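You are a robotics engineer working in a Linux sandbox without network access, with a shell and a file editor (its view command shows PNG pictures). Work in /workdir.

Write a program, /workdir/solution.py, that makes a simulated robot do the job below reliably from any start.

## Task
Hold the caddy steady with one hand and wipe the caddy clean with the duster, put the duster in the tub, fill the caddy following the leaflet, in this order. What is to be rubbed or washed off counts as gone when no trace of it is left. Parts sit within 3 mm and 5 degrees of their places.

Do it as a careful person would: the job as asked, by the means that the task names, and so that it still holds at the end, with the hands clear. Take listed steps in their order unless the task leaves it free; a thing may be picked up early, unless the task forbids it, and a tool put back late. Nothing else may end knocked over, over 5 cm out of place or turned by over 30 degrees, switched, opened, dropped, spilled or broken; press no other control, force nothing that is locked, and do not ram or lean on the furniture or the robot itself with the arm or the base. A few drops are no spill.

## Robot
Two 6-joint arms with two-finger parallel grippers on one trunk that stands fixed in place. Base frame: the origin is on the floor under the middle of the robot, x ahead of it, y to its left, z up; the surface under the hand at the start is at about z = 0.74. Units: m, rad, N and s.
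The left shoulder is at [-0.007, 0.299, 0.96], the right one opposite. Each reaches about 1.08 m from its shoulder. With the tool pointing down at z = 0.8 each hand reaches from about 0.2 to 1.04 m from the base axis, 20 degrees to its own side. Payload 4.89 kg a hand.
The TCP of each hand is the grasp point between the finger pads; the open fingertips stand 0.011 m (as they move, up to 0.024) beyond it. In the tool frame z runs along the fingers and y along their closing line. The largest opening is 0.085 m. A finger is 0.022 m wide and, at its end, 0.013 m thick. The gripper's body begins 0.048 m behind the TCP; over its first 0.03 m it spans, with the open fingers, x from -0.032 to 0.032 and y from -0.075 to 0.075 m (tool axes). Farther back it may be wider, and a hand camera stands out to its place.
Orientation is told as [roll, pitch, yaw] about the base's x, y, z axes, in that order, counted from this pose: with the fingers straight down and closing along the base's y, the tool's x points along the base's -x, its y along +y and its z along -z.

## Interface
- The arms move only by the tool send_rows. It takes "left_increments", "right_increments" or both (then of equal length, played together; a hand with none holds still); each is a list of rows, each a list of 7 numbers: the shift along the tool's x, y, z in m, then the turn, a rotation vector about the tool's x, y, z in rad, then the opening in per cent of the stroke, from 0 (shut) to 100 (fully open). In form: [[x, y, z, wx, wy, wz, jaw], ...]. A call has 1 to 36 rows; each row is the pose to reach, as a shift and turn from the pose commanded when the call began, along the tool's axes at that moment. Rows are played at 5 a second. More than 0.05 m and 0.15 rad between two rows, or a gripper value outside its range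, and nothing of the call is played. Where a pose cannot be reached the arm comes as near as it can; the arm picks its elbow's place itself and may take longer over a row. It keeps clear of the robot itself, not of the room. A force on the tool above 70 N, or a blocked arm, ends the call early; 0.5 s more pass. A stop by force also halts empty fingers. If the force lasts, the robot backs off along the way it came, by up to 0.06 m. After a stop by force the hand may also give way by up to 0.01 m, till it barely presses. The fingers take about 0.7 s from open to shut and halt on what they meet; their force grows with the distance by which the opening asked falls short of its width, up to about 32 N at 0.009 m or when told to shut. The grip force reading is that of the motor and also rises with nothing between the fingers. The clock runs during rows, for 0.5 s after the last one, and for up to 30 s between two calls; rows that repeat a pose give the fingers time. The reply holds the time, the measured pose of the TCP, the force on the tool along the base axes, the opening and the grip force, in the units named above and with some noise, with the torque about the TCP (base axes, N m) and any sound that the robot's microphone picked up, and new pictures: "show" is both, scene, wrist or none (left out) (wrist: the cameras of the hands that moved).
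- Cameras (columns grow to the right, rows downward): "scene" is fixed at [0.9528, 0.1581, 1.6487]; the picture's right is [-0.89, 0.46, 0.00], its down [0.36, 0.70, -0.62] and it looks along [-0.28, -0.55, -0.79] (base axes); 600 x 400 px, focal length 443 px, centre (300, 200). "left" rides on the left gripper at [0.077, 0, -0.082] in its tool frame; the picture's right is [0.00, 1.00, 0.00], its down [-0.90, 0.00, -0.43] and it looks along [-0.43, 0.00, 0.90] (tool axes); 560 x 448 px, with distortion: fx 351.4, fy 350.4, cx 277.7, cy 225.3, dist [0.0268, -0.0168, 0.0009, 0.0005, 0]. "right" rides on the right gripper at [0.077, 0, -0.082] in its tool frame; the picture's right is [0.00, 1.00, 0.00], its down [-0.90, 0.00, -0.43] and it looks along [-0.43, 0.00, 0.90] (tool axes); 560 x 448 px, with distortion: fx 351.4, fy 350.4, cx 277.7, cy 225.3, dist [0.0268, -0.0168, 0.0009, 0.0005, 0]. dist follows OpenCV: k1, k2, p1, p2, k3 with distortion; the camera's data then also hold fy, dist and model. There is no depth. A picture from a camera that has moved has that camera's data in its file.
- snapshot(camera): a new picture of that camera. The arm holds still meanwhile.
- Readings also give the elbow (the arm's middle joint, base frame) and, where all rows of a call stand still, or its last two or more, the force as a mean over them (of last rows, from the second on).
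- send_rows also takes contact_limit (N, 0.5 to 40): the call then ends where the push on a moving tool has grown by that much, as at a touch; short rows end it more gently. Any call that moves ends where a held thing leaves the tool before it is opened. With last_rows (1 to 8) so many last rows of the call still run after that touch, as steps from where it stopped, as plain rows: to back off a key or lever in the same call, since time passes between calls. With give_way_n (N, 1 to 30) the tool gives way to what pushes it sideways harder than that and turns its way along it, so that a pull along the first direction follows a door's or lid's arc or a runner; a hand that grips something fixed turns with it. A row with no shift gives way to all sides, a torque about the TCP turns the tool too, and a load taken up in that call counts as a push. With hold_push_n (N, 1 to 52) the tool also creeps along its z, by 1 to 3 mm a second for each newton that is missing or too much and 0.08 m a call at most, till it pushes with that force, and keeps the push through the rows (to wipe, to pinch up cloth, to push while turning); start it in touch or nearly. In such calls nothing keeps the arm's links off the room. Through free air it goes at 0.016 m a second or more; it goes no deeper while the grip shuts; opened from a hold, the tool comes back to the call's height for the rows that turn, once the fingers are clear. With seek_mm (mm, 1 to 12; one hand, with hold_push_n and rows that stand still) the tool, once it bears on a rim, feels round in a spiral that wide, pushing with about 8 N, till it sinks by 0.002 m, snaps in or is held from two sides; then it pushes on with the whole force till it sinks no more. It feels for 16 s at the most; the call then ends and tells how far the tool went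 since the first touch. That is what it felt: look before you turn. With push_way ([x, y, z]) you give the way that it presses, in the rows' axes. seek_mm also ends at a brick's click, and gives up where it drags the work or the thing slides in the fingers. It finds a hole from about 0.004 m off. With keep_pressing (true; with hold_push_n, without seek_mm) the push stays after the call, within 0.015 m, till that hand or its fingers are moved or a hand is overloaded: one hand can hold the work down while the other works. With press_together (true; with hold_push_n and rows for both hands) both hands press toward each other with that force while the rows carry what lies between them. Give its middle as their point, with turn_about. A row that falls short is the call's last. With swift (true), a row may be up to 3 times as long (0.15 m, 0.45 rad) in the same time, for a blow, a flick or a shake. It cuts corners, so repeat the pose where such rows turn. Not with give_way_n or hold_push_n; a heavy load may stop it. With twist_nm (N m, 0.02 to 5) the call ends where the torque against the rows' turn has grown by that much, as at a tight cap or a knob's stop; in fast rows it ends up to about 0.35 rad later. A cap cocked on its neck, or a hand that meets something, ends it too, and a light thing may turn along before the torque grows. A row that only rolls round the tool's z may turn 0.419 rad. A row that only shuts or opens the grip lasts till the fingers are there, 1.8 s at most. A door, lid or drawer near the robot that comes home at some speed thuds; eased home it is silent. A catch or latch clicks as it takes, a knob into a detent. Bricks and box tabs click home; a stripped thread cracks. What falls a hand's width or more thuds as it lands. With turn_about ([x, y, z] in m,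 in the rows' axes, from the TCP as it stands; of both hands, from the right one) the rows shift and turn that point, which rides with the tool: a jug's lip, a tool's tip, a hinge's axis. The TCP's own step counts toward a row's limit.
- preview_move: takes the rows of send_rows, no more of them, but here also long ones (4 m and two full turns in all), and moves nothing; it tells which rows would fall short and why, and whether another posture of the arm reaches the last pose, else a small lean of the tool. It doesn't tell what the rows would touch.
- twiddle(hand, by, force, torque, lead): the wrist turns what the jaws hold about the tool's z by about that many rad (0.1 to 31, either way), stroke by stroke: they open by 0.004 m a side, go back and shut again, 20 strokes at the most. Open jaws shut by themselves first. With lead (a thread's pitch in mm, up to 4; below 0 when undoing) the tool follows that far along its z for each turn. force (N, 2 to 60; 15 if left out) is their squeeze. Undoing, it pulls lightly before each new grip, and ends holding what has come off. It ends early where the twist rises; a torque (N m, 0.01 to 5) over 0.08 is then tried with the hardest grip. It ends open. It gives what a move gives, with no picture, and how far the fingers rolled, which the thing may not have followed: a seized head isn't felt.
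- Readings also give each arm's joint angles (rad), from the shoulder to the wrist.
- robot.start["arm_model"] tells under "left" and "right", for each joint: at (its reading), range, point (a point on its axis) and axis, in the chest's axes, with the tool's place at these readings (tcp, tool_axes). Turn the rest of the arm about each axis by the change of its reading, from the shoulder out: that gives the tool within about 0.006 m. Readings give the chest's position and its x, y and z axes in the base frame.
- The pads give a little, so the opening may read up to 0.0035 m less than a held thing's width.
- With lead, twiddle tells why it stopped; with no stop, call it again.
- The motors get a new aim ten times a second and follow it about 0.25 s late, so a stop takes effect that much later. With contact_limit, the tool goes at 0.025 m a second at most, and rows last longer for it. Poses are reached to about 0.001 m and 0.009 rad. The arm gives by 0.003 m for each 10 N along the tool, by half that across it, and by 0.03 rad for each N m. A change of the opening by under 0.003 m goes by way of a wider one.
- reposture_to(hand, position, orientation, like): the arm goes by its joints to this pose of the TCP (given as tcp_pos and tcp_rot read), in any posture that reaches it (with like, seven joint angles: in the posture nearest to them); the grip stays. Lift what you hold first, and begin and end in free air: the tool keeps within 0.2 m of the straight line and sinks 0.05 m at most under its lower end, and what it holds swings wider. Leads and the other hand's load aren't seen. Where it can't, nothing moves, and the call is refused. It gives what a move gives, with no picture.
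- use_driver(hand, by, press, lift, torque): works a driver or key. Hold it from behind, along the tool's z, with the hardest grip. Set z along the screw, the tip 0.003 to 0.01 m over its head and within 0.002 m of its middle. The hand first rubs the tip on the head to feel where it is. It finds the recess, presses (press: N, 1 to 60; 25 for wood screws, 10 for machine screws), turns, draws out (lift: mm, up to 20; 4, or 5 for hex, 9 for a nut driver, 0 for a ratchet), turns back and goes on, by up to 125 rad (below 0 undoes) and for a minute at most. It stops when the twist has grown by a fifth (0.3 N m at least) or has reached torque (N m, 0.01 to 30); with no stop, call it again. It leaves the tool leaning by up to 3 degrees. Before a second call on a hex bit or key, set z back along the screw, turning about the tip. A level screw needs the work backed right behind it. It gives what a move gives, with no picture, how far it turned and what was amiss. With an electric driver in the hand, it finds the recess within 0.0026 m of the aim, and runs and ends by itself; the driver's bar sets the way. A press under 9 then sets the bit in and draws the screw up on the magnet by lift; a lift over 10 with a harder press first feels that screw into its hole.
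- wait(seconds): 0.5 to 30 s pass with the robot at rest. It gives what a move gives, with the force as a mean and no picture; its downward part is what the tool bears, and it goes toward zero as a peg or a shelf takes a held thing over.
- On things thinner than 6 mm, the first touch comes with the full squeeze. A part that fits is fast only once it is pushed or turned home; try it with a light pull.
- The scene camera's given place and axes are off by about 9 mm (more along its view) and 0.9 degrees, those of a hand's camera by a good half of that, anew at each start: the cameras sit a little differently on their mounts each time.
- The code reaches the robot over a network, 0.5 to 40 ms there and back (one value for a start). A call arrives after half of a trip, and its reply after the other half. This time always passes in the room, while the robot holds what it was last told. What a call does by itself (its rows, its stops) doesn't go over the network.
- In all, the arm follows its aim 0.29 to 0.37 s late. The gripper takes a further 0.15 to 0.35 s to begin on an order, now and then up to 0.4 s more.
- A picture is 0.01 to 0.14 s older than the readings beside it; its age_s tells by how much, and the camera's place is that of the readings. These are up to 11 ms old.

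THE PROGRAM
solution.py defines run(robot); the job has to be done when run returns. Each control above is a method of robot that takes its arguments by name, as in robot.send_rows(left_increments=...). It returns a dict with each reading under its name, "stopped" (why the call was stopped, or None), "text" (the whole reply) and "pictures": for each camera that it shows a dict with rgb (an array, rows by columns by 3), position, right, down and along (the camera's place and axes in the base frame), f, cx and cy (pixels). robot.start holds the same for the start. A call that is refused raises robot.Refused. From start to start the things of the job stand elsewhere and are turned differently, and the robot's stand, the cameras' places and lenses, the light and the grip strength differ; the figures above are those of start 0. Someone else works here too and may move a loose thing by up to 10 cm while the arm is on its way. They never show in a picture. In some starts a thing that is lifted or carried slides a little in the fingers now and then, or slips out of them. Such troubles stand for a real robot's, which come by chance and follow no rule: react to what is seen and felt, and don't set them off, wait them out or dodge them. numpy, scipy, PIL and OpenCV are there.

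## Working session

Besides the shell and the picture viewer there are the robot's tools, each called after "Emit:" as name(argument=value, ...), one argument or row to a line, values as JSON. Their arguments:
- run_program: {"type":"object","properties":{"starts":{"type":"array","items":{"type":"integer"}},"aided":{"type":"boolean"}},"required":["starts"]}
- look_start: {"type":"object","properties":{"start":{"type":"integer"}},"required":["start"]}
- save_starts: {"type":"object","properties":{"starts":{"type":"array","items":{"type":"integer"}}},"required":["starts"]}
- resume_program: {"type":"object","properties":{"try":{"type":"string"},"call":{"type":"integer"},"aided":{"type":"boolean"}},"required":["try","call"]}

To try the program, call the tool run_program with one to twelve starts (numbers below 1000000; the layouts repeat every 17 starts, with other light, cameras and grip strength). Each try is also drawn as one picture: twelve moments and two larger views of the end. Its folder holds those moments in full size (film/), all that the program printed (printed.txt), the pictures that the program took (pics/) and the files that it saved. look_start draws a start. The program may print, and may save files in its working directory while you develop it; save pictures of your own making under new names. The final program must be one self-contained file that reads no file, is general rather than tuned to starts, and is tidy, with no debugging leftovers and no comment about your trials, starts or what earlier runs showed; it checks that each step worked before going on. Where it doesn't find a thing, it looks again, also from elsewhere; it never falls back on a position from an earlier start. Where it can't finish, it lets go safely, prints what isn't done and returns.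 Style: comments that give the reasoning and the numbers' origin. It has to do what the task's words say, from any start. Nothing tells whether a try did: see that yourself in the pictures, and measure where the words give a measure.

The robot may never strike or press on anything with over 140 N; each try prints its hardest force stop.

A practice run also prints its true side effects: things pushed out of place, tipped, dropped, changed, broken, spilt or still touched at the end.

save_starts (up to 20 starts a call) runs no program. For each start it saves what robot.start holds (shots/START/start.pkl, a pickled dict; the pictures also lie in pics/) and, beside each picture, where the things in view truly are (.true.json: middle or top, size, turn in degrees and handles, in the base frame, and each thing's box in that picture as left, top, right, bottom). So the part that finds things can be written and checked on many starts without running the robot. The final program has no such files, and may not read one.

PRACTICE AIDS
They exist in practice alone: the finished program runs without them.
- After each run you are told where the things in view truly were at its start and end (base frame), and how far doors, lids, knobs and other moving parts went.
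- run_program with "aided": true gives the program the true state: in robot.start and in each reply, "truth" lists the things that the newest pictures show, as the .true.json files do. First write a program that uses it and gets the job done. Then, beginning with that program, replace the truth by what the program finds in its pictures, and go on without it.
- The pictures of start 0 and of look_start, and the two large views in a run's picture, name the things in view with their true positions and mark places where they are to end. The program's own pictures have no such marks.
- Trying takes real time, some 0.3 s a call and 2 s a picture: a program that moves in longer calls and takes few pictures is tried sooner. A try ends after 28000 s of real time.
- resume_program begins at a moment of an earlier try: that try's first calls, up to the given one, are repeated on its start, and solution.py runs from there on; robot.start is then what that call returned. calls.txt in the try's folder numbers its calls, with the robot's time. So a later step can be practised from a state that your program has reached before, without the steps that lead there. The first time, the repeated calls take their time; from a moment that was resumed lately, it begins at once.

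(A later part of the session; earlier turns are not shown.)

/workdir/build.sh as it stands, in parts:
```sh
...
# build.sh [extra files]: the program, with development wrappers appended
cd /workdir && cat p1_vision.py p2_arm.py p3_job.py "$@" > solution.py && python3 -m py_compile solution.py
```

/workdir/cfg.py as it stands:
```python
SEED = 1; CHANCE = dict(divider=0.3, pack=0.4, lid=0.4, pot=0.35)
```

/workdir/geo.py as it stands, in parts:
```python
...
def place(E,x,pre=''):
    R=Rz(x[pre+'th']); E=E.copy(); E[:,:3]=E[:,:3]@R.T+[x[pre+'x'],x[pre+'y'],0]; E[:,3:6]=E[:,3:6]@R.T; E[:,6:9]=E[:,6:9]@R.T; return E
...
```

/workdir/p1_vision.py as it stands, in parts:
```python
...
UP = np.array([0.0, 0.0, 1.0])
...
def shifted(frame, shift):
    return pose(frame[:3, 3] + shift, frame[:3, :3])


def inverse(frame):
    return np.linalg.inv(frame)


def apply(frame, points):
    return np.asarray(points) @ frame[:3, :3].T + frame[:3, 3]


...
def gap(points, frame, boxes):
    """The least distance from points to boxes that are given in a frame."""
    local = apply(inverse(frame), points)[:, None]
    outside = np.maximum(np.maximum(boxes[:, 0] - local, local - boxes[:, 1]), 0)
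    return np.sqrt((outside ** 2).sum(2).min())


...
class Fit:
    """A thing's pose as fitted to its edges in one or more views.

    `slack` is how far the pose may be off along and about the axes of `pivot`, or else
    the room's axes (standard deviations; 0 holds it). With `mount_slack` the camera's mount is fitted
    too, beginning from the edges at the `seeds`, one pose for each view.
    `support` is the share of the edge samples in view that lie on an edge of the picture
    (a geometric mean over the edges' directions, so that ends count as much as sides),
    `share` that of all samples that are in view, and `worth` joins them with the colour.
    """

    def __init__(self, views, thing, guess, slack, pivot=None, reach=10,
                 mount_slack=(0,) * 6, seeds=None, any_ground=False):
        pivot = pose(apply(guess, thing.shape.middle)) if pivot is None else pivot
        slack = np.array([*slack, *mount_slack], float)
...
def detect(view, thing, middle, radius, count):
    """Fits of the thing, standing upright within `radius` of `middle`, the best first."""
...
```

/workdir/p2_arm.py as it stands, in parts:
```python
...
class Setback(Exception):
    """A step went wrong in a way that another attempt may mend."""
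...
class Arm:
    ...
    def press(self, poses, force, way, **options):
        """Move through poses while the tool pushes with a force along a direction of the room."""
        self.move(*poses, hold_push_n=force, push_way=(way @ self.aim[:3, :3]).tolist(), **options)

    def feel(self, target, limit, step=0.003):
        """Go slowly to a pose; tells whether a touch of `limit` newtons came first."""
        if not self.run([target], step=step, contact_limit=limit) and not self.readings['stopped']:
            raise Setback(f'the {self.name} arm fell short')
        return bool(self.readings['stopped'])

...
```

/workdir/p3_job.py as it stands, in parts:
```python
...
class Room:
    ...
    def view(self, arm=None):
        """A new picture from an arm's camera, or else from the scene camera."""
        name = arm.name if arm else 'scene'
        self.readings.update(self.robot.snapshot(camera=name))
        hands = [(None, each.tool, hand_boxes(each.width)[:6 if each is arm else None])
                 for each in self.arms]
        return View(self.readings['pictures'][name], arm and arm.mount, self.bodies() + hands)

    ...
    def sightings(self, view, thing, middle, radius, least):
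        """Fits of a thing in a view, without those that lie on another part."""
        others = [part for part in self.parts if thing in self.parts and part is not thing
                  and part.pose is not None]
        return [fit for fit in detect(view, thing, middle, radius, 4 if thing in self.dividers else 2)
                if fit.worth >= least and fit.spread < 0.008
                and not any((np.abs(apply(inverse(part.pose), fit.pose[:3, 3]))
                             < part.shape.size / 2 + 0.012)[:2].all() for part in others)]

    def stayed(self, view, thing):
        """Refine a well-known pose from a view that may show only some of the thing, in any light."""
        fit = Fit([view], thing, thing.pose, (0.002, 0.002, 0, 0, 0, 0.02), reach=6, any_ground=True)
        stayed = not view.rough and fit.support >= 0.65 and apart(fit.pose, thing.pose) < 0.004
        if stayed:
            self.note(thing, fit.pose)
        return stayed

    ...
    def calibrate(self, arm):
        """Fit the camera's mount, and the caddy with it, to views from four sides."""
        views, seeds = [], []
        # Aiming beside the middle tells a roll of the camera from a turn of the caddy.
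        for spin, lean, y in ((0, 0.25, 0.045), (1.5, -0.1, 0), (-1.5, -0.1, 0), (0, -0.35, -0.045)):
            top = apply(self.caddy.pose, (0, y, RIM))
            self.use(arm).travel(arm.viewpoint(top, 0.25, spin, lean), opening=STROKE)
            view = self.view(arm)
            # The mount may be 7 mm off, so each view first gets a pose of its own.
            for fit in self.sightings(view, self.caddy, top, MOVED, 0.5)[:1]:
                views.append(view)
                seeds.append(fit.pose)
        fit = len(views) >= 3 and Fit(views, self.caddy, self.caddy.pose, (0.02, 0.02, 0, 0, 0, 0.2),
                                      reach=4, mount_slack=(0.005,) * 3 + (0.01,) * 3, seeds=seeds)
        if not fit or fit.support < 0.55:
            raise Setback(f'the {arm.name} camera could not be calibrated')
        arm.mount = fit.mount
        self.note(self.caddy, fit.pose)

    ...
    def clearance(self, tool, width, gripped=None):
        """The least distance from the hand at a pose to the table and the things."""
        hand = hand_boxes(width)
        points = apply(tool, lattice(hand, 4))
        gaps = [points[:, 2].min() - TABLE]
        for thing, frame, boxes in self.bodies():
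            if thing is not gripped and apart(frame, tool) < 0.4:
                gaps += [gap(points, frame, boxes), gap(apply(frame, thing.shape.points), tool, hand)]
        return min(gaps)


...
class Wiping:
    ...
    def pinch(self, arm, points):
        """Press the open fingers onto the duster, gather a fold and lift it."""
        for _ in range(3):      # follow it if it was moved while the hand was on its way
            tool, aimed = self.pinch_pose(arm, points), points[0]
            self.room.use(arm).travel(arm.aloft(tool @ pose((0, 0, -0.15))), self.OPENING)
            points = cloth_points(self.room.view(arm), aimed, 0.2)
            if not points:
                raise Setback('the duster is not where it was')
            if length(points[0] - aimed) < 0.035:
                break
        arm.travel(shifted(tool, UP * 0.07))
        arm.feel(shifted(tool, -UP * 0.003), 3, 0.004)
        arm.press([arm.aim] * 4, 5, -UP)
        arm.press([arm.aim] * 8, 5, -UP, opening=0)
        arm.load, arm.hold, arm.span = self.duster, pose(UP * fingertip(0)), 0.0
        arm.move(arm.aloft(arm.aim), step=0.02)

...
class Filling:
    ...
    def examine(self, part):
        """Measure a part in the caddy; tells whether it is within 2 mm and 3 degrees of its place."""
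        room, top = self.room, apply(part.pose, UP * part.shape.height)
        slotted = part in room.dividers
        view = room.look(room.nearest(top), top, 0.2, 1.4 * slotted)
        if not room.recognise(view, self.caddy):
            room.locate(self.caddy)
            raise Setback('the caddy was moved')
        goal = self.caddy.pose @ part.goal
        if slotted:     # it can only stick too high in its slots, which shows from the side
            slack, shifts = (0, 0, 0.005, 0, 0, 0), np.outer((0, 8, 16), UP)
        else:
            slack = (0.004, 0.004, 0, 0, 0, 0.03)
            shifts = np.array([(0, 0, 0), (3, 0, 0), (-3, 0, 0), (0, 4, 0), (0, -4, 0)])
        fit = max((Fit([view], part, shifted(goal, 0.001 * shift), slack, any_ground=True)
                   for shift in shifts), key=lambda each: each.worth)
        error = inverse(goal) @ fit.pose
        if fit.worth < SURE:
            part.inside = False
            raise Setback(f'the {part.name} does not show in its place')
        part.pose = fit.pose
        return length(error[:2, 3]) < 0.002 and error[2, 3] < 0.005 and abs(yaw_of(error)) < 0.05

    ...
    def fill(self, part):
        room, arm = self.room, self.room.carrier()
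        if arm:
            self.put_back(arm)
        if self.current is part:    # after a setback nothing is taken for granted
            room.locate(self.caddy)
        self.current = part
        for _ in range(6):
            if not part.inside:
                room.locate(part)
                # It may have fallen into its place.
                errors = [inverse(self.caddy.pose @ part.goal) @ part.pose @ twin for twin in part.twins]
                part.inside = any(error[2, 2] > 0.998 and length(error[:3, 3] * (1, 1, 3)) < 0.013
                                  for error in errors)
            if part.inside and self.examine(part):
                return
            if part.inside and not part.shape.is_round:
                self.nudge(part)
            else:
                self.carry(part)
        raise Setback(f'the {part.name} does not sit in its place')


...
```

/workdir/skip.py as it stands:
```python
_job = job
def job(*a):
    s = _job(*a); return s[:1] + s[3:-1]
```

Emit:
run_program(
  starts=[1,2,3,5,7,8,9,16],
)

```text
start 1: the program ran to its end; ended at 285 s after 115 calls; force stops 0; side effects: none; picture: runs/018_start1/film.png
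truly, at the start (base frame, m): caddy middle [0.752, 0.224, 0.781], turned -88.0 degrees; duster middle [0.724, 0.524, 0.747]; duster tub top [0.923, 0.45, 0.744], turned -89.0 degrees; pocket divider middle [0.963, 0.008, 0.783], turned -90.0 degrees; pocket divider middle [0.963, -0.078, 0.783], turned -90.0 degrees; tissue pack middle [0.776, -0.035, 0.778], turned -89.0 degrees; slotted lid middle [0.685, -0.036, 0.76], turned -89.0 degrees; sugar pot middle [0.888, -0.124, 0.797], turned -90.0 degrees; stirrer pot middle [0.886, 0.052, 0.797], turned -90.0 degrees; toothpick pot middle [0.887, -0.036, 0.797], turned -90.0 degrees; tissue tray middle [0.729, -0.036, 0.746], turned -89.0 degrees
truly, at the end (base frame, m): caddy middle [0.753, 0.224, 0.781], turned -89.0 degrees; duster middle [0.923, 0.423, 0.769]; pocket divider middle [0.963, 0.008, 0.783], turned -90.0 degrees; pocket divider middle [0.963, -0.078, 0.783], turned -90.0 degrees; tissue pack middle [0.776, -0.035, 0.778], turned -89.0 degrees; slotted lid middle [0.685, -0.036, 0.76], turned -89.0 degrees; sugar pot middle [0.888, -0.124, 0.797], turned -90.0 degrees; stirrer pot middle [0.886, 0.052, 0.797], turned -90.0 degrees; toothpick pot middle [0.887, -0.036, 0.797], turned -90.0 degrees
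DROP rub 2 11
Setback: the duster slipped out of the left hand
Done.

start 2: the program ran to its end; ended at 230 s after 95 calls; force stops 0; side effects: none; picture: runs/018_start2/film.png
truly, at the start (base frame, m): caddy middle [0.741, 0.253, 0.781], turned -103.0 degrees; duster middle [0.724, 0.524, 0.747]; duster tub top [0.922, 0.483, 0.744], turned -94.0 degrees; pocket divider middle [0.953, 0.008, 0.783], turned -90.0 degrees; pocket divider middle [0.953, -0.078, 0.783], turned -90.0 degrees; tissue pack middle [0.777, -0.035, 0.778], turned -90.0 degrees; slotted lid middle [0.686, -0.035, 0.76], turned -90.0 degrees; sugar pot middle [0.877, -0.123, 0.797], turned -90.0 degrees; stirrer pot middle [0.877, 0.053, 0.797], turned -90.0 degrees; toothpick pot middle [0.877, -0.035, 0.797], turned -90.0 degrees; tissue tray middle [0.73, -0.035, 0.746], turned -90.0 degrees
truly, at the end (base frame, m): caddy middle [0.741, 0.253, 0.781], turned -103.0 degrees; duster middle [0.924, 0.513, 0.77]; pocket divider middle [0.953, 0.008, 0.783], turned -90.0 degrees; pocket divider middle [0.953, -0.078, 0.783], turned -90.0 degrees; tissue pack middle [0.777, -0.035, 0.778], turned -90.0 degrees; slotted lid middle [0.686, -0.035, 0.76], turned -90.0 degrees; sugar pot middle [0.877, -0.123, 0.797], turned -90.0 degrees; stirrer pot middle [0.877, 0.053, 0.797], turned -90.0 degrees; toothpick pot middle [0.877, -0.035, 0.797], turned -90.0 degrees
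DROP tub 7 17
Setback: the duster slipped out of the left hand
Done.

start 3: the program ran to its end; ended at 307 s after 122 calls; force stops 0; side effects: none; picture: runs/018_start3/film.png
truly, at the start (base frame, m): caddy middle [0.748, 0.259, 0.781], turned -92.0 degrees; duster middle [0.724, 0.524, 0.747]; duster tub top [0.91, 0.463, 0.744], turned -89.0 degrees; pocket divider middle [0.962, 0.016, 0.783], turned -92.0 degrees; pocket divider middle [0.958, -0.07, 0.783], turned -92.0 degrees; tissue pack middle [0.777, -0.035, 0.778], turned -90.0 degrees; slotted lid middle [0.686, -0.035, 0.76], turned -90.0 degrees; sugar pot middle [0.881, -0.112, 0.797], turned -92.0 degrees; stirrer pot middle [0.888, 0.064, 0.797], turned -92.0 degrees; toothpick pot middle [0.884, -0.024, 0.797], turned -92.0 degrees; tissue tray middle [0.73, -0.035, 0.746], turned -90.0 degrees; tub middle [0.91, 0.463, 0.767], turned -89.0 degrees; tea towel middle [0.754, 0.812, 0.758]
truly, at the end (base frame, m): caddy middle [0.747, 0.259, 0.781], turned -92.0 degrees; duster middle [0.912, 0.44, 0.763]; duster tub top [0.91, 0.463, 0.744], turned -89.0 degrees; pocket divider middle [0.962, 0.016, 0.783], turned -92.0 degrees; pocket divider middle [0.958, -0.07, 0.783], turned -92.0 degrees; tissue pack middle [0.777, -0.035, 0.778], turned -90.0 degrees; slotted lid middle [0.686, -0.035, 0.76], turned -90.0 degrees; sugar pot middle [0.881, -0.112, 0.797], turned -92.0 degrees; stirrer pot middle [0.888, 0.064, 0.797], turned -92.0 degrees; toothpick pot middle [0.884, -0.024, 0.797], turned -92.0 degrees
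DROP back 8 19
Setback: the duster slipped out of the left hand
Done.

start 5: the program ran to its end; ended at 296 s after 131 calls; force stops 0; side effects: none; picture: runs/018_start5/film.png
truly, at the start (base frame, m): caddy middle [0.726, 0.27, 0.781], turned -102.0 degrees; duster middle [0.724, 0.524, 0.747]; duster tub top [0.906, 0.471, 0.744], turned -90.0 degrees; pocket divider middle [0.953, 0.008, 0.783], turned -90.0 degrees; pocket divider middle [0.953, -0.078, 0.783], turned -90.0 degrees; tissue pack middle [0.777, -0.035, 0.778], turned -90.0 degrees; slotted lid middle [0.686, -0.035, 0.76], turned -90.0 degrees; sugar pot middle [0.877, -0.123, 0.797], turned -90.0 degrees; stirrer pot middle [0.877, 0.053, 0.797], turned -90.0 degrees; toothpick pot middle [0.877, -0.035, 0.797], turned -90.0 degrees
truly, at the end (base frame, m): caddy middle [0.727, 0.27, 0.781], turned -102.0 degrees; duster middle [0.967, 0.401, 0.774]; duster tub top [0.966, 0.437, 0.744], turned -93.0 degrees; pocket divider middle [0.953, 0.008, 0.783], turned -90.0 degrees; pocket divider middle [0.953, -0.078, 0.783], turned -90.0 degrees; tissue pack middle [0.777, -0.035, 0.778], turned -90.0 degrees; slotted lid middle [0.686, -0.035, 0.76], turned -90.0 degrees; sugar pot middle [0.877, -0.123, 0.797], turned -90.0 degrees; stirrer pot middle [0.877, 0.053, 0.797], turned -90.0 degrees; toothpick pot middle [0.877, -0.035, 0.797], turned -90.0 degrees
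DROP tub 10 17
Setback: the duster slipped out of the left hand
Setback: the duster is not wholly in the tub
Done.

start 7: the program ran to its end; ended at 304 s after 130 calls; force stops 0; side effects: caddy cloth on the floor; picture: runs/018_start7/film.png
truly, at the start (base frame, m): caddy middle [0.728, 0.244, 0.781], turned -73.0 degrees; duster middle [0.724, 0.524, 0.747]; duster tub top [0.915, 0.483, 0.744], turned -91.0 degrees; pocket divider middle [0.953, 0.008, 0.783], turned -90.0 degrees; pocket divider middle [0.953, -0.078, 0.783], turned -90.0 degrees; tissue pack middle [0.777, -0.035, 0.778], turned -90.0 degrees; slotted lid middle [0.686, -0.035, 0.76], turned -90.0 degrees; sugar pot middle [0.877, -0.123, 0.797], turned -90.0 degrees; stirrer pot middle [0.877, 0.053, 0.797], turned -90.0 degrees; toothpick pot middle [0.877, -0.035, 0.797], turned -90.0 degrees; tissue tray middle [0.73, -0.035, 0.746], turned -90.0 degrees
truly, at the end (base frame, m): caddy middle [0.728, 0.244, 0.781], turned -73.0 degrees; duster middle [0.587, 0.219, 0.011]; duster tub top [0.915, 0.483, 0.744], turned -91.0 degrees; pocket divider middle [0.953, 0.008, 0.783], turned -90.0 degrees; pocket divider middle [0.953, -0.078, 0.783], turned -90.0 degrees; tissue pack middle [0.777, -0.035, 0.778], turned -90.0 degrees; slotted lid middle [0.686, -0.035, 0.76], turned -90.0 degrees; sugar pot middle [0.877, -0.123, 0.797], turned -90.0 degrees; stirrer pot middle [0.877, 0.053, 0.797], turned -90.0 degrees; toothpick pot middle [0.877, -0.035, 0.797], turned -90.0 degrees
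DROP rub 6 12
Setback: the duster slipped out of the left hand
Setback: the duster slipped out of the left hand
Setback: the duster slipped out of the left hand
Setback: the duster slipped out of the left hand
Setback: the duster slipped out of the left hand
Setback: the duster slipped out of the left hand
Not done: wipe the caddy, put the duster in the tub

start 8: the program ran to its end; ended at 273 s after 107 calls; force stops 0; side effects: none; picture: runs/018_start8/film.png
truly, at the start (base frame, m): caddy middle [0.745, 0.276, 0.781], turned -83.0 degrees; duster middle [0.724, 0.524, 0.747]; duster tub top [0.911, 0.448, 0.744], turned -88.0 degrees; pocket divider middle [0.953, 0.008, 0.783], turned -90.0 degrees; pocket divider middle [0.953, -0.078, 0.783], turned -90.0 degrees; tissue pack middle [0.777, -0.035, 0.778], turned -90.0 degrees; slotted lid middle [0.686, -0.035, 0.76], turned -90.0 degrees; sugar pot middle [0.877, -0.123, 0.797], turned -90.0 degrees; stirrer pot middle [0.877, 0.053, 0.797], turned -90.0 degrees; toothpick pot middle [0.877, -0.035, 0.797], turned -90.0 degrees; tub middle [0.911, 0.448, 0.767], turned -88.0 degrees
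truly, at the end (base frame, m): caddy middle [0.745, 0.276, 0.781], turned -83.0 degrees; duster middle [0.911, 0.455, 0.77]; pocket divider middle [0.953, 0.008, 0.783], turned -90.0 degrees; pocket divider middle [0.953, -0.078, 0.783], turned -90.0 degrees; tissue pack middle [0.777, -0.035, 0.778], turned -90.0 degrees; slotted lid middle [0.686, -0.035, 0.76], turned -90.0 degrees; sugar pot middle [0.877, -0.123, 0.797], turned -90.0 degrees; stirrer pot middle [0.877, 0.053, 0.797], turned -90.0 degrees; toothpick pot middle [0.877, -0.035, 0.797], turned -90.0 degrees
DROP to 5 21
Setback: the duster slipped out of the left hand
Done.

start 9: the program ran to its end; ended at 329 s after 133 calls; force stops 0; side effects: caddy cloth on the floor; picture: runs/018_start9/film.png
truly, at the start (base frame, m): caddy middle [0.704, -0.332, 0.781], turned -137.0 degrees; duster middle [0.883, -0.141, 0.747]; duster tub top [0.975, -0.316, 0.744], turned -131.0 degrees; pocket divider middle [0.68, -0.668, 0.783], turned -135.0 degrees; pocket divider middle [0.619, -0.729, 0.783], turned -135.0 degrees; tissue pack middle [0.525, -0.574, 0.778], turned -135.0 degrees; slotted lid middle [0.461, -0.51, 0.76], turned -135.0 degrees; sugar pot middle [0.533, -0.707, 0.797], turned -135.0 degrees; stirrer pot middle [0.658, -0.582, 0.797], turned -135.0 degrees; toothpick pot middle [0.596, -0.645, 0.797], turned -135.0 degrees; tissue tray middle [0.492, -0.541, 0.746], turned -135.0 degrees; pot tray middle [0.615, -0.664, 0.75], turned -135.0 degrees
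truly, at the end (base frame, m): caddy middle [0.705, -0.333, 0.781], turned -137.0 degrees; duster middle [0.617, -0.093, 0.018]; duster tub top [0.975, -0.316, 0.744], turned -131.0 degrees; pocket divider middle [0.68, -0.668, 0.783], turned -135.0 degrees; pocket divider middle [0.619, -0.729, 0.783], turned -135.0 degrees; tissue pack middle [0.525, -0.574, 0.778], turned -135.0 degrees; slotted lid middle [0.461, -0.51, 0.76], turned -135.0 degrees; sugar pot middle [0.533, -0.707, 0.797], turned -135.0 degrees; stirrer pot middle [0.658, -0.582, 0.797], turned -135.0 degrees; toothpick pot middle [0.596, -0.645, 0.797], turned -135.0 degrees; tissue tray middle [0.492, -0.541, 0.746], turned -135.0 degrees; pot tray middle [0.615, -0.664, 0.75], turned -135.0 degrees
DROP back 4 16
Setback: the duster slipped out of the left hand
Setback: the duster is not where it was
Setback: the duster is not where it was
Setback: the duster is not where it was
Setback: the duster is not where it was
Setback: the duster is not where it was
Not done: wipe the caddy, put the duster in the tub

start 16: the program ran to its end; ended at 526 s after 199 calls; force stops 0; side effects: caddy cloth on the floor; picture: runs/018_start16/film.png
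truly, at the start (base frame, m): caddy middle [0.687, -0.334, 0.781], turned -144.0 degrees; duster middle [0.883, -0.141, 0.747]; duster tub top [0.978, -0.329, 0.744], turned -134.0 degrees; pocket divider middle [0.691, -0.679, 0.783], turned -134.0 degrees; pocket divider middle [0.631, -0.741, 0.783], turned -134.0 degrees; tissue pack middle [0.527, -0.579, 0.778], turned -132.0 degrees; slotted lid middle [0.46, -0.518, 0.76], turned -132.0 degrees; sugar pot middle [0.545, -0.72, 0.797], turned -134.0 degrees; stirrer pot middle [0.668, -0.594, 0.797], turned -134.0 degrees; toothpick pot middle [0.606, -0.657, 0.797], turned -134.0 degrees
truly, at the end (base frame, m): caddy middle [0.687, -0.334, 0.781], turned -144.0 degrees; duster middle [0.623, -0.243, 0.011]; duster tub top [0.978, -0.329, 0.744], turned -134.0 degrees; pocket divider middle [0.691, -0.679, 0.783], turned -134.0 degrees; pocket divider middle [0.631, -0.741, 0.783], turned -134.0 degrees; tissue pack middle [0.527, -0.579, 0.778], turned -132.0 degrees; slotted lid middle [0.46, -0.518, 0.76], turned -132.0 degrees; sugar pot middle [0.545, -0.72, 0.797], turned -134.0 degrees; stirrer pot middle [0.668, -0.594, 0.797], turned -134.0 degrees; toothpick pot middle [0.606, -0.657, 0.797], turned -134.0 degrees; tissue tray middle [0.492, -0.548, 0.746], turned -132.0 degrees; pot tray middle [0.626, -0.676, 0.75], turned -134.0 degrees
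DROP rub 5 12
Setback: the duster slipped out of the left hand
Setback: the duster is not where it was
Setback: the duster slipped out of the left hand
Setback: the duster slipped out of the left hand
Setback: the duster slipped out of the left hand
Setback: the duster is not where it was
Not done: wipe the caddy, put the duster in the tub
```

```bash
cd /workdir && grep -A40 DROP runs/018_start7/log.txt | cut -c1-150 | grep -v "fit v\|confirm\|locate" | head -30; grep -h -A3 "\] pinch" runs/018_start[1238]/log.txt | grep "feel" | cut -c1-100
```

```text
[ 136.5  786s c52] DROP rub 6 12
[ 150.0  894s c58]   grip 0.03 0.0297 0.0
Setback: the duster slipped out of the left hand
[ 151.4  895s c59] wipe
[ 162.3  909s c63] find
[ 168.3  918s c67] pinch left 
[ 179.1  931s c73]   feel False err [0.6 0.2 1.2] F [-0.2, 0.0, -0.3]
[ 180.6  933s c74]   press (-254.3 121.7 -12.9 | 0.0 0.1 -36.4) w 0.0602 F [0.2, 0.5, 0.7] [-0.8, 0.1, -0.6]
[ 183.7  936s c75]   press (-253.9 121.5 -24.5 | 0.0 0.0 -36.4) w 0.0002 F [-0.1, 1.1, -0.3] [-1.5, -0.6, 0.0]
Setback: the duster slipped out of the left hand
[ 186.9  940s c76] wipe
[ 192.0  946s c78] find
[ 198.3  956s c82] pinch left 
[ 207.5  966s c86]   feel False err [-0.   0.3  0.1] F [0.6, 0.3, -0.1]
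[ 209.0  967s c87]   press (-287.7 150.7 -13.4 | 0.0 0.0 -36.2) w 0.0603 F [0.4, 0.2, -0.6] [-0.7, -1.1, 0.3]
[ 212.0  970s c88]   press (-287.2 150.5 -24.8 | 0.0 0.0 -36.1) w 0.0 F [-0.9, -0.6, -0.1] [-0.5, -0.3, 0.6]
Setback: the duster slipped out of the left hand
[ 215.3  973s c89] wipe
[ 220.6  980s c91] find
[ 227.0  989s c95] pinch left 
[ 236.2 1000s c99]   feel False err [0.4 0.3 0.5] F [-0.8, -0.6, 0.3]
[ 237.6 1001s c100]   press (-302.2 163.0 -13.3 | -0.0 -0.1 -36.0) w 0.0604 F [0.8, -0.2, 0.0] [0.7, 0.4, 0.5]
[ 240.4 1004s c101]   press (-302.0 162.8 -24.0 | 0.0 -0.1 -35.8) w 0.0002 F [-0.8, 0.0, -1.6] [0.5, 0.0, 0.1]
Setback: the duster slipped out of the left hand
[ 243.7 1008s c102] wipe
[ 249.0 1014s c104] find
[ 255.4 1023s c108] pinch left 
[ 264.5 1032s c112]   feel False err [-0.7  0.1  0.1] F [-0.6, 0.2, 0.1]
[ 266.0 1034s c113]   press (-307.7 164.7 -14.2 | -0.2 0.1 -36.3) w 0.0602 F [0.3, 0.6, -0.8] [-0.3, 0.2, -0.6]
[  96.0  168s c35]   feel True err [ 0.3 -0.6 10.5] F [-0.3, -0.4, 2.5]
[ 178.0  907s c73]   feel True err [ 0.2  1.4 18.9] F [0.2, 0.6, 1.7]
[  94.1  168s c35]   feel True err [ 1.2  0.1 10.7] F [0.1, 0.7, 2.2]
[ 195.8 1175s c79]   feel True err [ 0.2  1.1 10.8] F [0.3, -0.1, 2.6]
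[ 101.0  172s c37]   feel True err [-0.4  0.8 10.7] F [-0.8, -0.6, 2.5]
[ 200.2 1095s c80]   feel True err [-0.3 -0.1 19.1] F [0.2, -0.1, 2.7]
[  97.6  178s c35]   feel True err [ 0.4  0.1 10.7] F [-0.2, 0.0, 2.3]
[ 165.6  781s c65]   feel True err [ 0.3  0.5 11. ] F [0.3, -0.8, 1.0]
```

View /workdir/runs/018_start7/film.png

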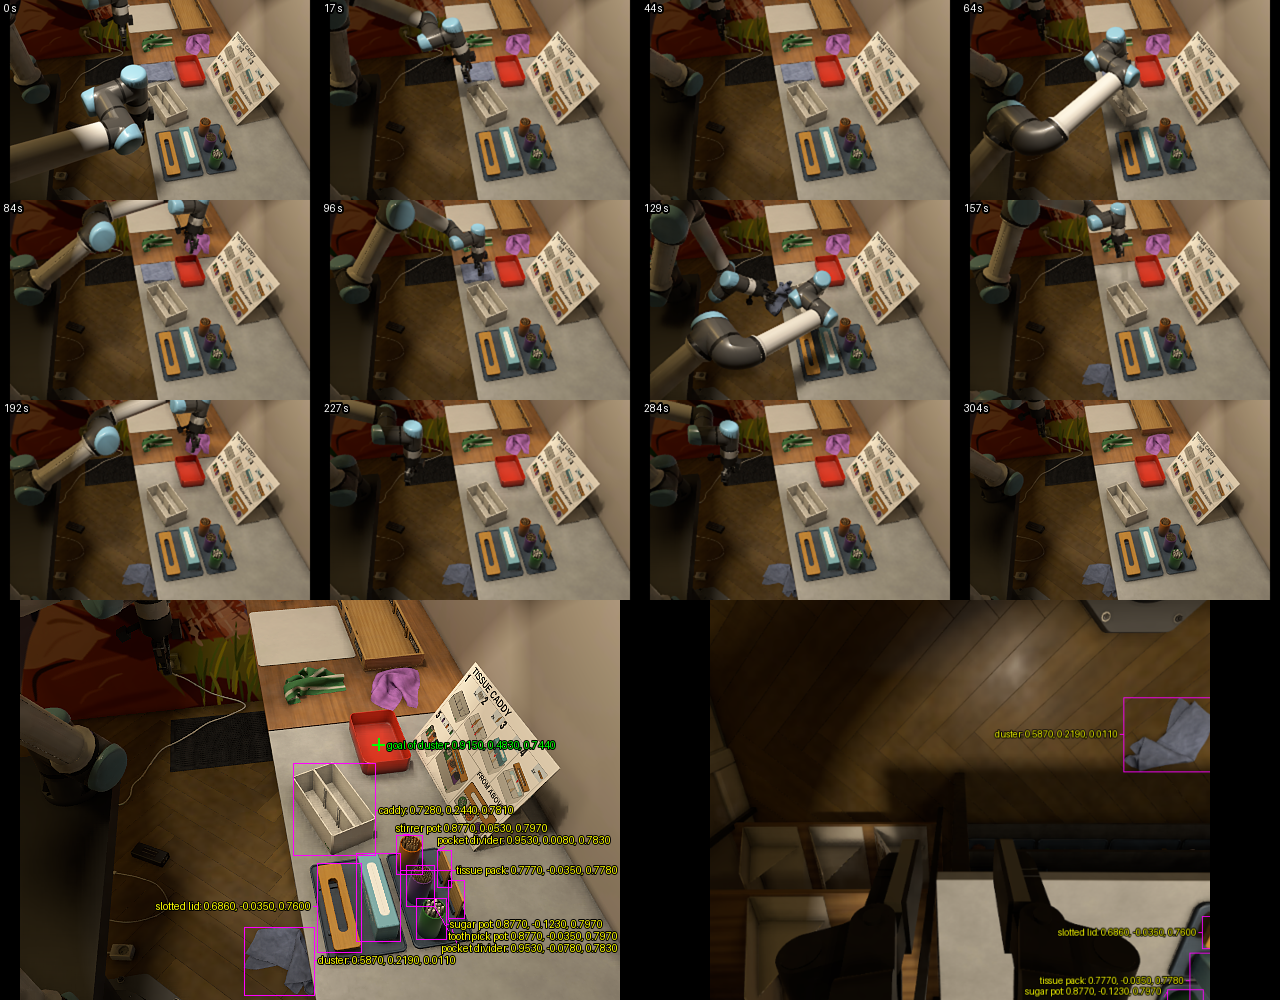

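```bash
cd /workdir && python3 - <<'EOF'
def sub(s,a,b):
    assert s.count(a)==1,(s.count(a),a)
    return s.replace(a,b)
s=open('p1_vision.py').read()
s=sub(s,'''    `slack` is how far the pose may be off along and about the axes of `pivot`, or else
    the room's axes (standard deviations; 0 holds it). With `mount_slack` the camera's mount is fitted
    too, beginning from the edges at the `seeds`, one pose for each view.
''','''    `slack` is how far the pose may be off along and about the axes of `pivot`, or else
    the room's axes (standard deviations; 0 holds it). With `mount_slack` the camera's
    mount is fitted too, beginning from the edges at the `seeds`, one pose for each view.
''')
open('p1_vision.py','w').write(s)
s=open('p3_job.py').read()
s=sub(s,'''        arm.feel(shifted(tool, -UP * 0.003), 3, 0.004)
        arm.press([arm.aim] * 4, 5, -UP)
''','''        if not arm.feel(shifted(tool, -UP * 0.004), 3, 0.004):
            raise Setback('the duster does not lie on the table')
        arm.press([arm.aim] * 4, 5, -UP)
''')
s=sub(s,'''        return [fit for fit in detect(view, thing, middle, radius, 4 if thing in self.dividers else 2)
                if fit.worth >= least and fit.spread < 0.008
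''','''        fits = detect(view, thing, middle, radius, 4 if thing in self.dividers else 2)
        return [fit for fit in fits if fit.worth >= least and fit.spread < 0.008
''')
s=sub(s,'''        """Refine a well-known pose from a view that may show only some of the thing, in any light."""
        fit = Fit([view], thing, thing.pose, (0.002, 0.002, 0, 0, 0, 0.02), reach=6, any_ground=True)
''','''        """Refine a well-known pose from a view that shows some of the thing, in any light."""
        fit = Fit([view], thing, thing.pose, (0.002, 0.002, 0, 0, 0, 0.02), reach=6,
                  any_ground=True)
''')
s=sub(s,'''        for spin, lean, y in ((0, 0.25, 0.045), (1.5, -0.1, 0), (-1.5, -0.1, 0), (0, -0.35, -0.045)):
''','''        for spin, lean, y in ((0, 0.25, 0.045), (1.5, -0.1, 0),
                              (-1.5, -0.1, 0), (0, -0.35, -0.045)):
''')
s=sub(s,'''        fit = len(views) >= 3 and Fit(views, self.caddy, self.caddy.pose, (0.02, 0.02, 0, 0, 0, 0.2),
                                      reach=4, mount_slack=(0.005,) * 3 + (0.01,) * 3, seeds=seeds)
''','''        fit = len(views) >= 3 and Fit(
            views, self.caddy, self.caddy.pose, (0.02, 0.02, 0, 0, 0, 0.2), reach=4,
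            mount_slack=(0.005,) * 3 + (0.01,) * 3, seeds=seeds)
''')
s=sub(s,'''                gaps += [gap(points, frame, boxes), gap(apply(frame, thing.shape.points), tool, hand)]
''','''                gaps += [gap(points, frame, boxes),
                         gap(apply(frame, thing.shape.points), tool, hand)]
''')
s=sub(s,'''"""Measure a part in the caddy; tells whether it is within 2 mm and 3 degrees of its place."""''',
 '''"""Measure a part in the caddy; tells whether it sits within 2 mm and 3 degrees."""''')
s=sub(s,'''                errors = [inverse(self.caddy.pose @ part.goal) @ part.pose @ twin for twin in part.twins]
''','''                errors = inverse(self.caddy.pose @ part.goal) @ part.pose @ part.twins
''')
open('p3_job.py','w').write(s)
EOF
awk 'length>100{print FILENAME": "FNR}' p1_vision.py p2_arm.py p3_job.py; echo 'SEED = 2; CHANCE = dict(divider=0.3, pack=0.2, lid=0.2, pot=0.45)' > cfg.py; ./build.sh dev.py skip.py drop.py cfg.py && echo ok
```

```text
ok
```

Emit:
run_program(
  starts=[1,2,3,4,5,6,9,16],
  aided=true,
)

```text
start 1: the program ran to its end; ended at 474 s after 225 calls; force stops 0; side effects: none; picture: runs/019_start1/film.png
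truly, at the start (base frame, m): caddy middle [0.752, 0.224, 0.781], turned -88.0 degrees; duster middle [0.724, 0.524, 0.747]; duster tub top [0.923, 0.45, 0.744], turned -89.0 degrees; pocket divider middle [0.963, 0.008, 0.783], turned -90.0 degrees; pocket divider middle [0.963, -0.078, 0.783], turned -90.0 degrees; tissue pack middle [0.776, -0.035, 0.778], turned -89.0 degrees; slotted lid middle [0.685, -0.036, 0.76], turned -89.0 degrees; sugar pot middle [0.888, -0.124, 0.797], turned -90.0 degrees; stirrer pot middle [0.886, 0.052, 0.797], turned -90.0 degrees; toothpick pot middle [0.887, -0.036, 0.797], turned -90.0 degrees; tissue tray middle [0.729, -0.036, 0.746], turned -89.0 degrees
truly, at the end (base frame, m): caddy middle [0.752, 0.225, 0.781], turned -88.0 degrees; duster middle [0.724, 0.524, 0.747]; duster tub top [0.923, 0.45, 0.744], turned -89.0 degrees; pocket divider middle [0.722, 0.187, 0.782], turned 1.0 degrees; tissue pack middle [0.784, 0.226, 0.777], turned -88.0 degrees; slotted lid middle [0.783, 0.225, 0.823], turned -88.0 degrees; sugar pot middle [0.718, 0.297, 0.796], turned -88.0 degrees; stirrer pot middle [0.72, 0.224, 0.796], turned -89.0 degrees; toothpick pot middle [0.722, 0.15, 0.796], turned -89.0 degrees
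Done.

start 2: the program ran to its end; ended at 233 s after 90 calls; force stops 0; side effects: none; picture: runs/019_start2/film.png
truly, at the start (base frame, m): caddy middle [0.741, 0.253, 0.781], turned -103.0 degrees; duster middle [0.724, 0.524, 0.747]; duster tub top [0.922, 0.483, 0.744], turned -94.0 degrees; pocket divider middle [0.953, 0.008, 0.783], turned -90.0 degrees; pocket divider middle [0.953, -0.078, 0.783], turned -90.0 degrees; tissue pack middle [0.777, -0.035, 0.778], turned -90.0 degrees; slotted lid middle [0.686, -0.035, 0.76], turned -90.0 degrees; sugar pot middle [0.877, -0.123, 0.797], turned -90.0 degrees; stirrer pot middle [0.877, 0.053, 0.797], turned -90.0 degrees; toothpick pot middle [0.877, -0.035, 0.797], turned -90.0 degrees; tissue tray middle [0.73, -0.035, 0.746], turned -90.0 degrees
truly, at the end (base frame, m): caddy middle [0.741, 0.252, 0.781], turned -103.0 degrees; duster middle [0.724, 0.524, 0.747]; duster tub top [0.922, 0.483, 0.744], turned -94.0 degrees; pocket divider middle [0.931, 0.022, 0.783], turned -84.0 degrees; pocket divider middle [0.703, 0.223, 0.782], turned -13.0 degrees; tissue pack middle [0.777, -0.035, 0.778], turned -90.0 degrees; slotted lid middle [0.686, -0.035, 0.76], turned -90.0 degrees; sugar pot middle [0.877, -0.123, 0.797], turned -90.0 degrees; stirrer pot middle [0.876, 0.053, 0.797], turned -90.0 degrees; toothpick pot middle [0.877, -0.035, 0.797], turned -90.0 degrees
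Setback: the divider slipped out of the left hand
Setback: no hand can take the divider where it is
Setback: no hand can take the divider where it is
Setback: no hand can take the divider where it is
Setback: no hand can take the divider where it is
Setback: no hand can take the divider where it is
Not done: put in the divider, put in the tissue pack, put in the lid, put in the purple pot, put in the orange pot, put in the green pot, check the lid, check the purple pot, check the orange pot, check the green pot

start 3: the program ran to its end; ended at 2064 s after 791 calls; force stops 0; side effects: caddy sugar on the floor; picture: runs/019_start3/film.png
truly, at the start (base frame, m): caddy middle [0.748, 0.259, 0.781], turned -92.0 degrees; duster middle [0.724, 0.524, 0.747]; duster tub top [0.91, 0.463, 0.744], turned -89.0 degrees; pocket divider middle [0.962, 0.016, 0.783], turned -92.0 degrees; pocket divider middle [0.958, -0.07, 0.783], turned -92.0 degrees; tissue pack middle [0.777, -0.035, 0.778], turned -90.0 degrees; slotted lid middle [0.686, -0.035, 0.76], turned -90.0 degrees; sugar pot middle [0.881, -0.112, 0.797], turned -92.0 degrees; stirrer pot middle [0.888, 0.064, 0.797], turned -92.0 degrees; toothpick pot middle [0.884, -0.024, 0.797], turned -92.0 degrees; tissue tray middle [0.73, -0.035, 0.746], turned -90.0 degrees; tub middle [0.91, 0.463, 0.767], turned -89.0 degrees; tea towel middle [0.754, 0.812, 0.758]
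truly, at the end (base frame, m): caddy middle [0.748, 0.26, 0.781], turned -92.0 degrees; duster middle [0.724, 0.524, 0.747]; duster tub top [0.91, 0.463, 0.744], turned -89.0 degrees; pocket divider middle [0.716, 0.225, 0.782], turned -2.0 degrees; tissue pack middle [0.78, 0.261, 0.777], turned -91.0 degrees; slotted lid middle [0.78, 0.26, 0.823], turned -92.0 degrees; sugar pot middle [0.51, 0.247, 0.026], turned -121.0 degrees; stirrer pot middle [0.715, 0.269, 0.796], turned -41.0 degrees; toothpick pot middle [0.712, 0.178, 0.796], turned -99.0 degrees
Setback: the right arm was stopped: out of reach
Setback: the lid slipped out of the left hand
Setback: the orange pot slipped out of the left hand
Setback: the green pot slipped out of the left hand
Setback: the green pot was not found
Setback: the green pot was not found
Setback: the green pot was not found
Setback: the green pot was not found
Setback: the green pot was not found
Not done: put in the green pot, check the lid, check the purple pot, check the orange pot, check the green pot

start 4: the program ran to its end; ended at 637 s after 283 calls; force stops 0; side effects: none; picture: runs/019_start4/film.png
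truly, at the start (base frame, m): caddy middle [0.758, 0.244, 0.781], turned -84.0 degrees; duster middle [0.724, 0.524, 0.747]; duster tub top [0.959, 0.438, 0.744], turned -90.0 degrees; pocket divider middle [0.953, 0.008, 0.783], turned -90.0 degrees; pocket divider middle [0.953, -0.078, 0.783], turned -90.0 degrees; tissue pack middle [0.777, -0.035, 0.778], turned -90.0 degrees; slotted lid middle [0.686, -0.035, 0.76], turned -90.0 degrees; sugar pot middle [0.877, -0.123, 0.797], turned -90.0 degrees; stirrer pot middle [0.877, 0.053, 0.797], turned -90.0 degrees; toothpick pot middle [0.877, -0.035, 0.797], turned -90.0 degrees
truly, at the end (base frame, m): caddy middle [0.758, 0.242, 0.781], turned -83.0 degrees; duster middle [0.724, 0.524, 0.747]; duster tub top [0.959, 0.438, 0.744], turned -90.0 degrees; pocket divider middle [0.724, 0.276, 0.782], turned 7.0 degrees; tissue pack middle [0.79, 0.246, 0.777], turned -83.0 degrees; slotted lid middle [0.789, 0.246, 0.823], turned -83.0 degrees; sugar pot middle [0.714, -0.022, 0.77], turned 146.0 degrees; stirrer pot middle [0.726, 0.239, 0.796], turned -72.0 degrees; toothpick pot middle [0.736, 0.165, 0.796], turned -84.0 degrees
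Setback: the orange pot slipped out of the left hand
Setback: the green pot slipped out of the left hand
Setback: the green pot is not where it was
Setback: the green pot is not where it was
Setback: the green pot is not where it was
Setback: the green pot is not where it was
Setback: the green pot is not where it was
Not done: put in the green pot, check the lid, check the purple pot, check the orange pot, check the green pot

start 5: the program ran to its end; ended at 522 s after 241 calls; force stops 0; side effects: none; picture: runs/019_start5/film.png
truly, at the start (base frame, m): caddy middle [0.726, 0.27, 0.781], turned -102.0 degrees; duster middle [0.724, 0.524, 0.747]; duster tub top [0.906, 0.471, 0.744], turned -90.0 degrees; pocket divider middle [0.953, 0.008, 0.783], turned -90.0 degrees; pocket divider middle [0.953, -0.078, 0.783], turned -90.0 degrees; tissue pack middle [0.777, -0.035, 0.778], turned -90.0 degrees; slotted lid middle [0.686, -0.035, 0.76], turned -90.0 degrees; sugar pot middle [0.877, -0.123, 0.797], turned -90.0 degrees; stirrer pot middle [0.877, 0.053, 0.797], turned -90.0 degrees; toothpick pot middle [0.877, -0.035, 0.797], turned -90.0 degrees
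truly, at the end (base frame, m): caddy middle [0.726, 0.27, 0.781], turned -102.0 degrees; duster middle [0.724, 0.524, 0.747]; duster tub top [0.906, 0.471, 0.744], turned -90.0 degrees; pocket divider middle [0.705, 0.312, 0.782], turned -12.0 degrees; pocket divider middle [0.689, 0.24, 0.782], turned -12.0 degrees; tissue pack middle [0.757, 0.264, 0.777], turned -101.0 degrees; slotted lid middle [0.757, 0.263, 0.823], turned -102.0 degrees; sugar pot middle [0.71, 0.349, 0.796], turned -102.0 degrees; stirrer pot middle [0.697, 0.277, 0.796], turned -102.0 degrees; toothpick pot middle [0.68, 0.204, 0.796], turned -102.0 degrees
Setback: the lid slipped out of the left hand
Done.

start 6: the program ran to its end; ended at 628 s after 281 calls; force stops 0; side effects: none; picture: runs/019_start6/film.png
truly, at the start (base frame, m): caddy middle [0.741, 0.289, 0.781], turned -81.0 degrees; duster middle [0.724, 0.524, 0.747]; duster tub top [0.92, 0.448, 0.744], turned -91.0 degrees; pocket divider middle [0.953, 0.008, 0.783], turned -90.0 degrees; pocket divider middle [0.953, -0.078, 0.783], turned -90.0 degrees; tissue pack middle [0.777, -0.035, 0.778], turned -90.0 degrees; slotted lid middle [0.686, -0.035, 0.76], turned -90.0 degrees; sugar pot middle [0.877, -0.123, 0.797], turned -90.0 degrees; stirrer pot middle [0.877, 0.053, 0.797], turned -90.0 degrees; toothpick pot middle [0.877, -0.035, 0.797], turned -90.0 degrees; tissue tray middle [0.73, -0.035, 0.746], turned -90.0 degrees
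truly, at the end (base frame, m): caddy middle [0.741, 0.289, 0.781], turned -81.0 degrees; duster middle [0.724, 0.524, 0.747]; duster tub top [0.92, 0.448, 0.744], turned -91.0 degrees; pocket divider middle [0.705, 0.32, 0.782], turned 9.0 degrees; pocket divider middle [0.716, 0.247, 0.782], turned 9.0 degrees; tissue pack middle [0.772, 0.294, 0.777], turned -81.0 degrees; slotted lid middle [0.772, 0.293, 0.823], turned -81.0 degrees; sugar pot middle [0.699, 0.357, 0.796], turned -81.0 degrees; stirrer pot middle [0.711, 0.284, 0.796], turned 74.0 degrees; toothpick pot middle [0.721, 0.21, 0.796], turned -82.0 degrees
Setback: the orange pot slipped out of the left hand
Done.

start 9: the program ran to its end; ended at 565 s after 280 calls; force stops 0; side effects: none; picture: runs/019_start9/film.png
truly, at the start (base frame, m): caddy middle [0.704, -0.332, 0.781], turned -137.0 degrees; duster middle [0.883, -0.141, 0.747]; duster tub top [0.975, -0.316, 0.744], turned -131.0 degrees; pocket divider middle [0.68, -0.668, 0.783], turned -135.0 degrees; pocket divider middle [0.619, -0.729, 0.783], turned -135.0 degrees; tissue pack middle [0.525, -0.574, 0.778], turned -135.0 degrees; slotted lid middle [0.461, -0.51, 0.76], turned -135.0 degrees; sugar pot middle [0.533, -0.707, 0.797], turned -135.0 degrees; stirrer pot middle [0.658, -0.582, 0.797], turned -135.0 degrees; toothpick pot middle [0.596, -0.645, 0.797], turned -135.0 degrees; tissue tray middle [0.492, -0.541, 0.746], turned -135.0 degrees; pot tray middle [0.615, -0.664, 0.75], turned -135.0 degrees
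truly, at the end (base frame, m): caddy middle [0.704, -0.332, 0.781], turned -137.0 degrees; duster middle [0.883, -0.141, 0.747]; duster tub top [0.975, -0.316, 0.744], turned -131.0 degrees; pocket divider middle [0.71, -0.285, 0.782], turned -47.0 degrees; pocket divider middle [0.656, -0.336, 0.782], turned 133.0 degrees; tissue pack middle [0.725, -0.356, 0.777], turned -136.0 degrees; slotted lid middle [0.725, -0.354, 0.823], turned -137.0 degrees; sugar pot middle [0.736, -0.259, 0.796], turned -128.0 degrees; stirrer pot middle [0.683, -0.31, 0.796], turned -146.0 degrees; toothpick pot middle [0.629, -0.361, 0.796], turned -51.0 degrees; tissue tray middle [0.492, -0.541, 0.746], turned -135.0 degrees; pot tray middle [0.615, -0.664, 0.75], turned -135.0 degrees
Setback: the divider slipped out of the right hand
Setback: the purple pot slipped out of the right hand
Done.

start 16: the program ran to its end; ended at 543 s after 263 calls; force stops 0; side effects: none; picture: runs/019_start16/film.png
truly, at the start (base frame, m): caddy middle [0.687, -0.334, 0.781], turned -144.0 degrees; duster middle [0.883, -0.141, 0.747]; duster tub top [0.978, -0.329, 0.744], turned -134.0 degrees; pocket divider middle [0.691, -0.679, 0.783], turned -134.0 degrees; pocket divider middle [0.631, -0.741, 0.783], turned -134.0 degrees; tissue pack middle [0.527, -0.579, 0.778], turned -132.0 degrees; slotted lid middle [0.46, -0.518, 0.76], turned -132.0 degrees; sugar pot middle [0.545, -0.72, 0.797], turned -134.0 degrees; stirrer pot middle [0.668, -0.594, 0.797], turned -134.0 degrees; toothpick pot middle [0.606, -0.657, 0.797], turned -134.0 degrees
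truly, at the end (base frame, m): caddy middle [0.686, -0.335, 0.781], turned -145.0 degrees; duster middle [0.883, -0.141, 0.747]; duster tub top [0.978, -0.329, 0.744], turned -134.0 degrees; pocket divider middle [0.699, -0.289, 0.782], turned -55.0 degrees; pocket divider middle [0.638, -0.332, 0.782], turned -55.0 degrees; tissue pack middle [0.705, -0.36, 0.777], turned -145.0 degrees; slotted lid middle [0.704, -0.36, 0.823], turned -145.0 degrees; sugar pot middle [0.457, -0.663, 0.773], turned -128.0 degrees; stirrer pot middle [0.668, -0.31, 0.796], turned -145.0 degrees; toothpick pot middle [0.608, -0.354, 0.796], turned -156.0 degrees; tissue tray middle [0.492, -0.548, 0.746], turned -132.0 degrees; pot tray middle [0.626, -0.676, 0.75], turned -134.0 degrees
Setback: the purple pot slipped out of the right hand
Setback: the purple pot slipped out of the right hand
Setback: the green pot slipped out of the right hand
Setback: the right arm refused a move: row 1 steps farther than a row can; nothing moved
Setback: the right arm was stopped: out of reach
Setback: the right arm was stopped: out of reach
Setback: the right arm was stopped: out of reach
Setback: the right arm was stopped: out of reach
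Not done: put in the green pot, check the lid, check the purple pot, check the orange pot, check the green pot
```

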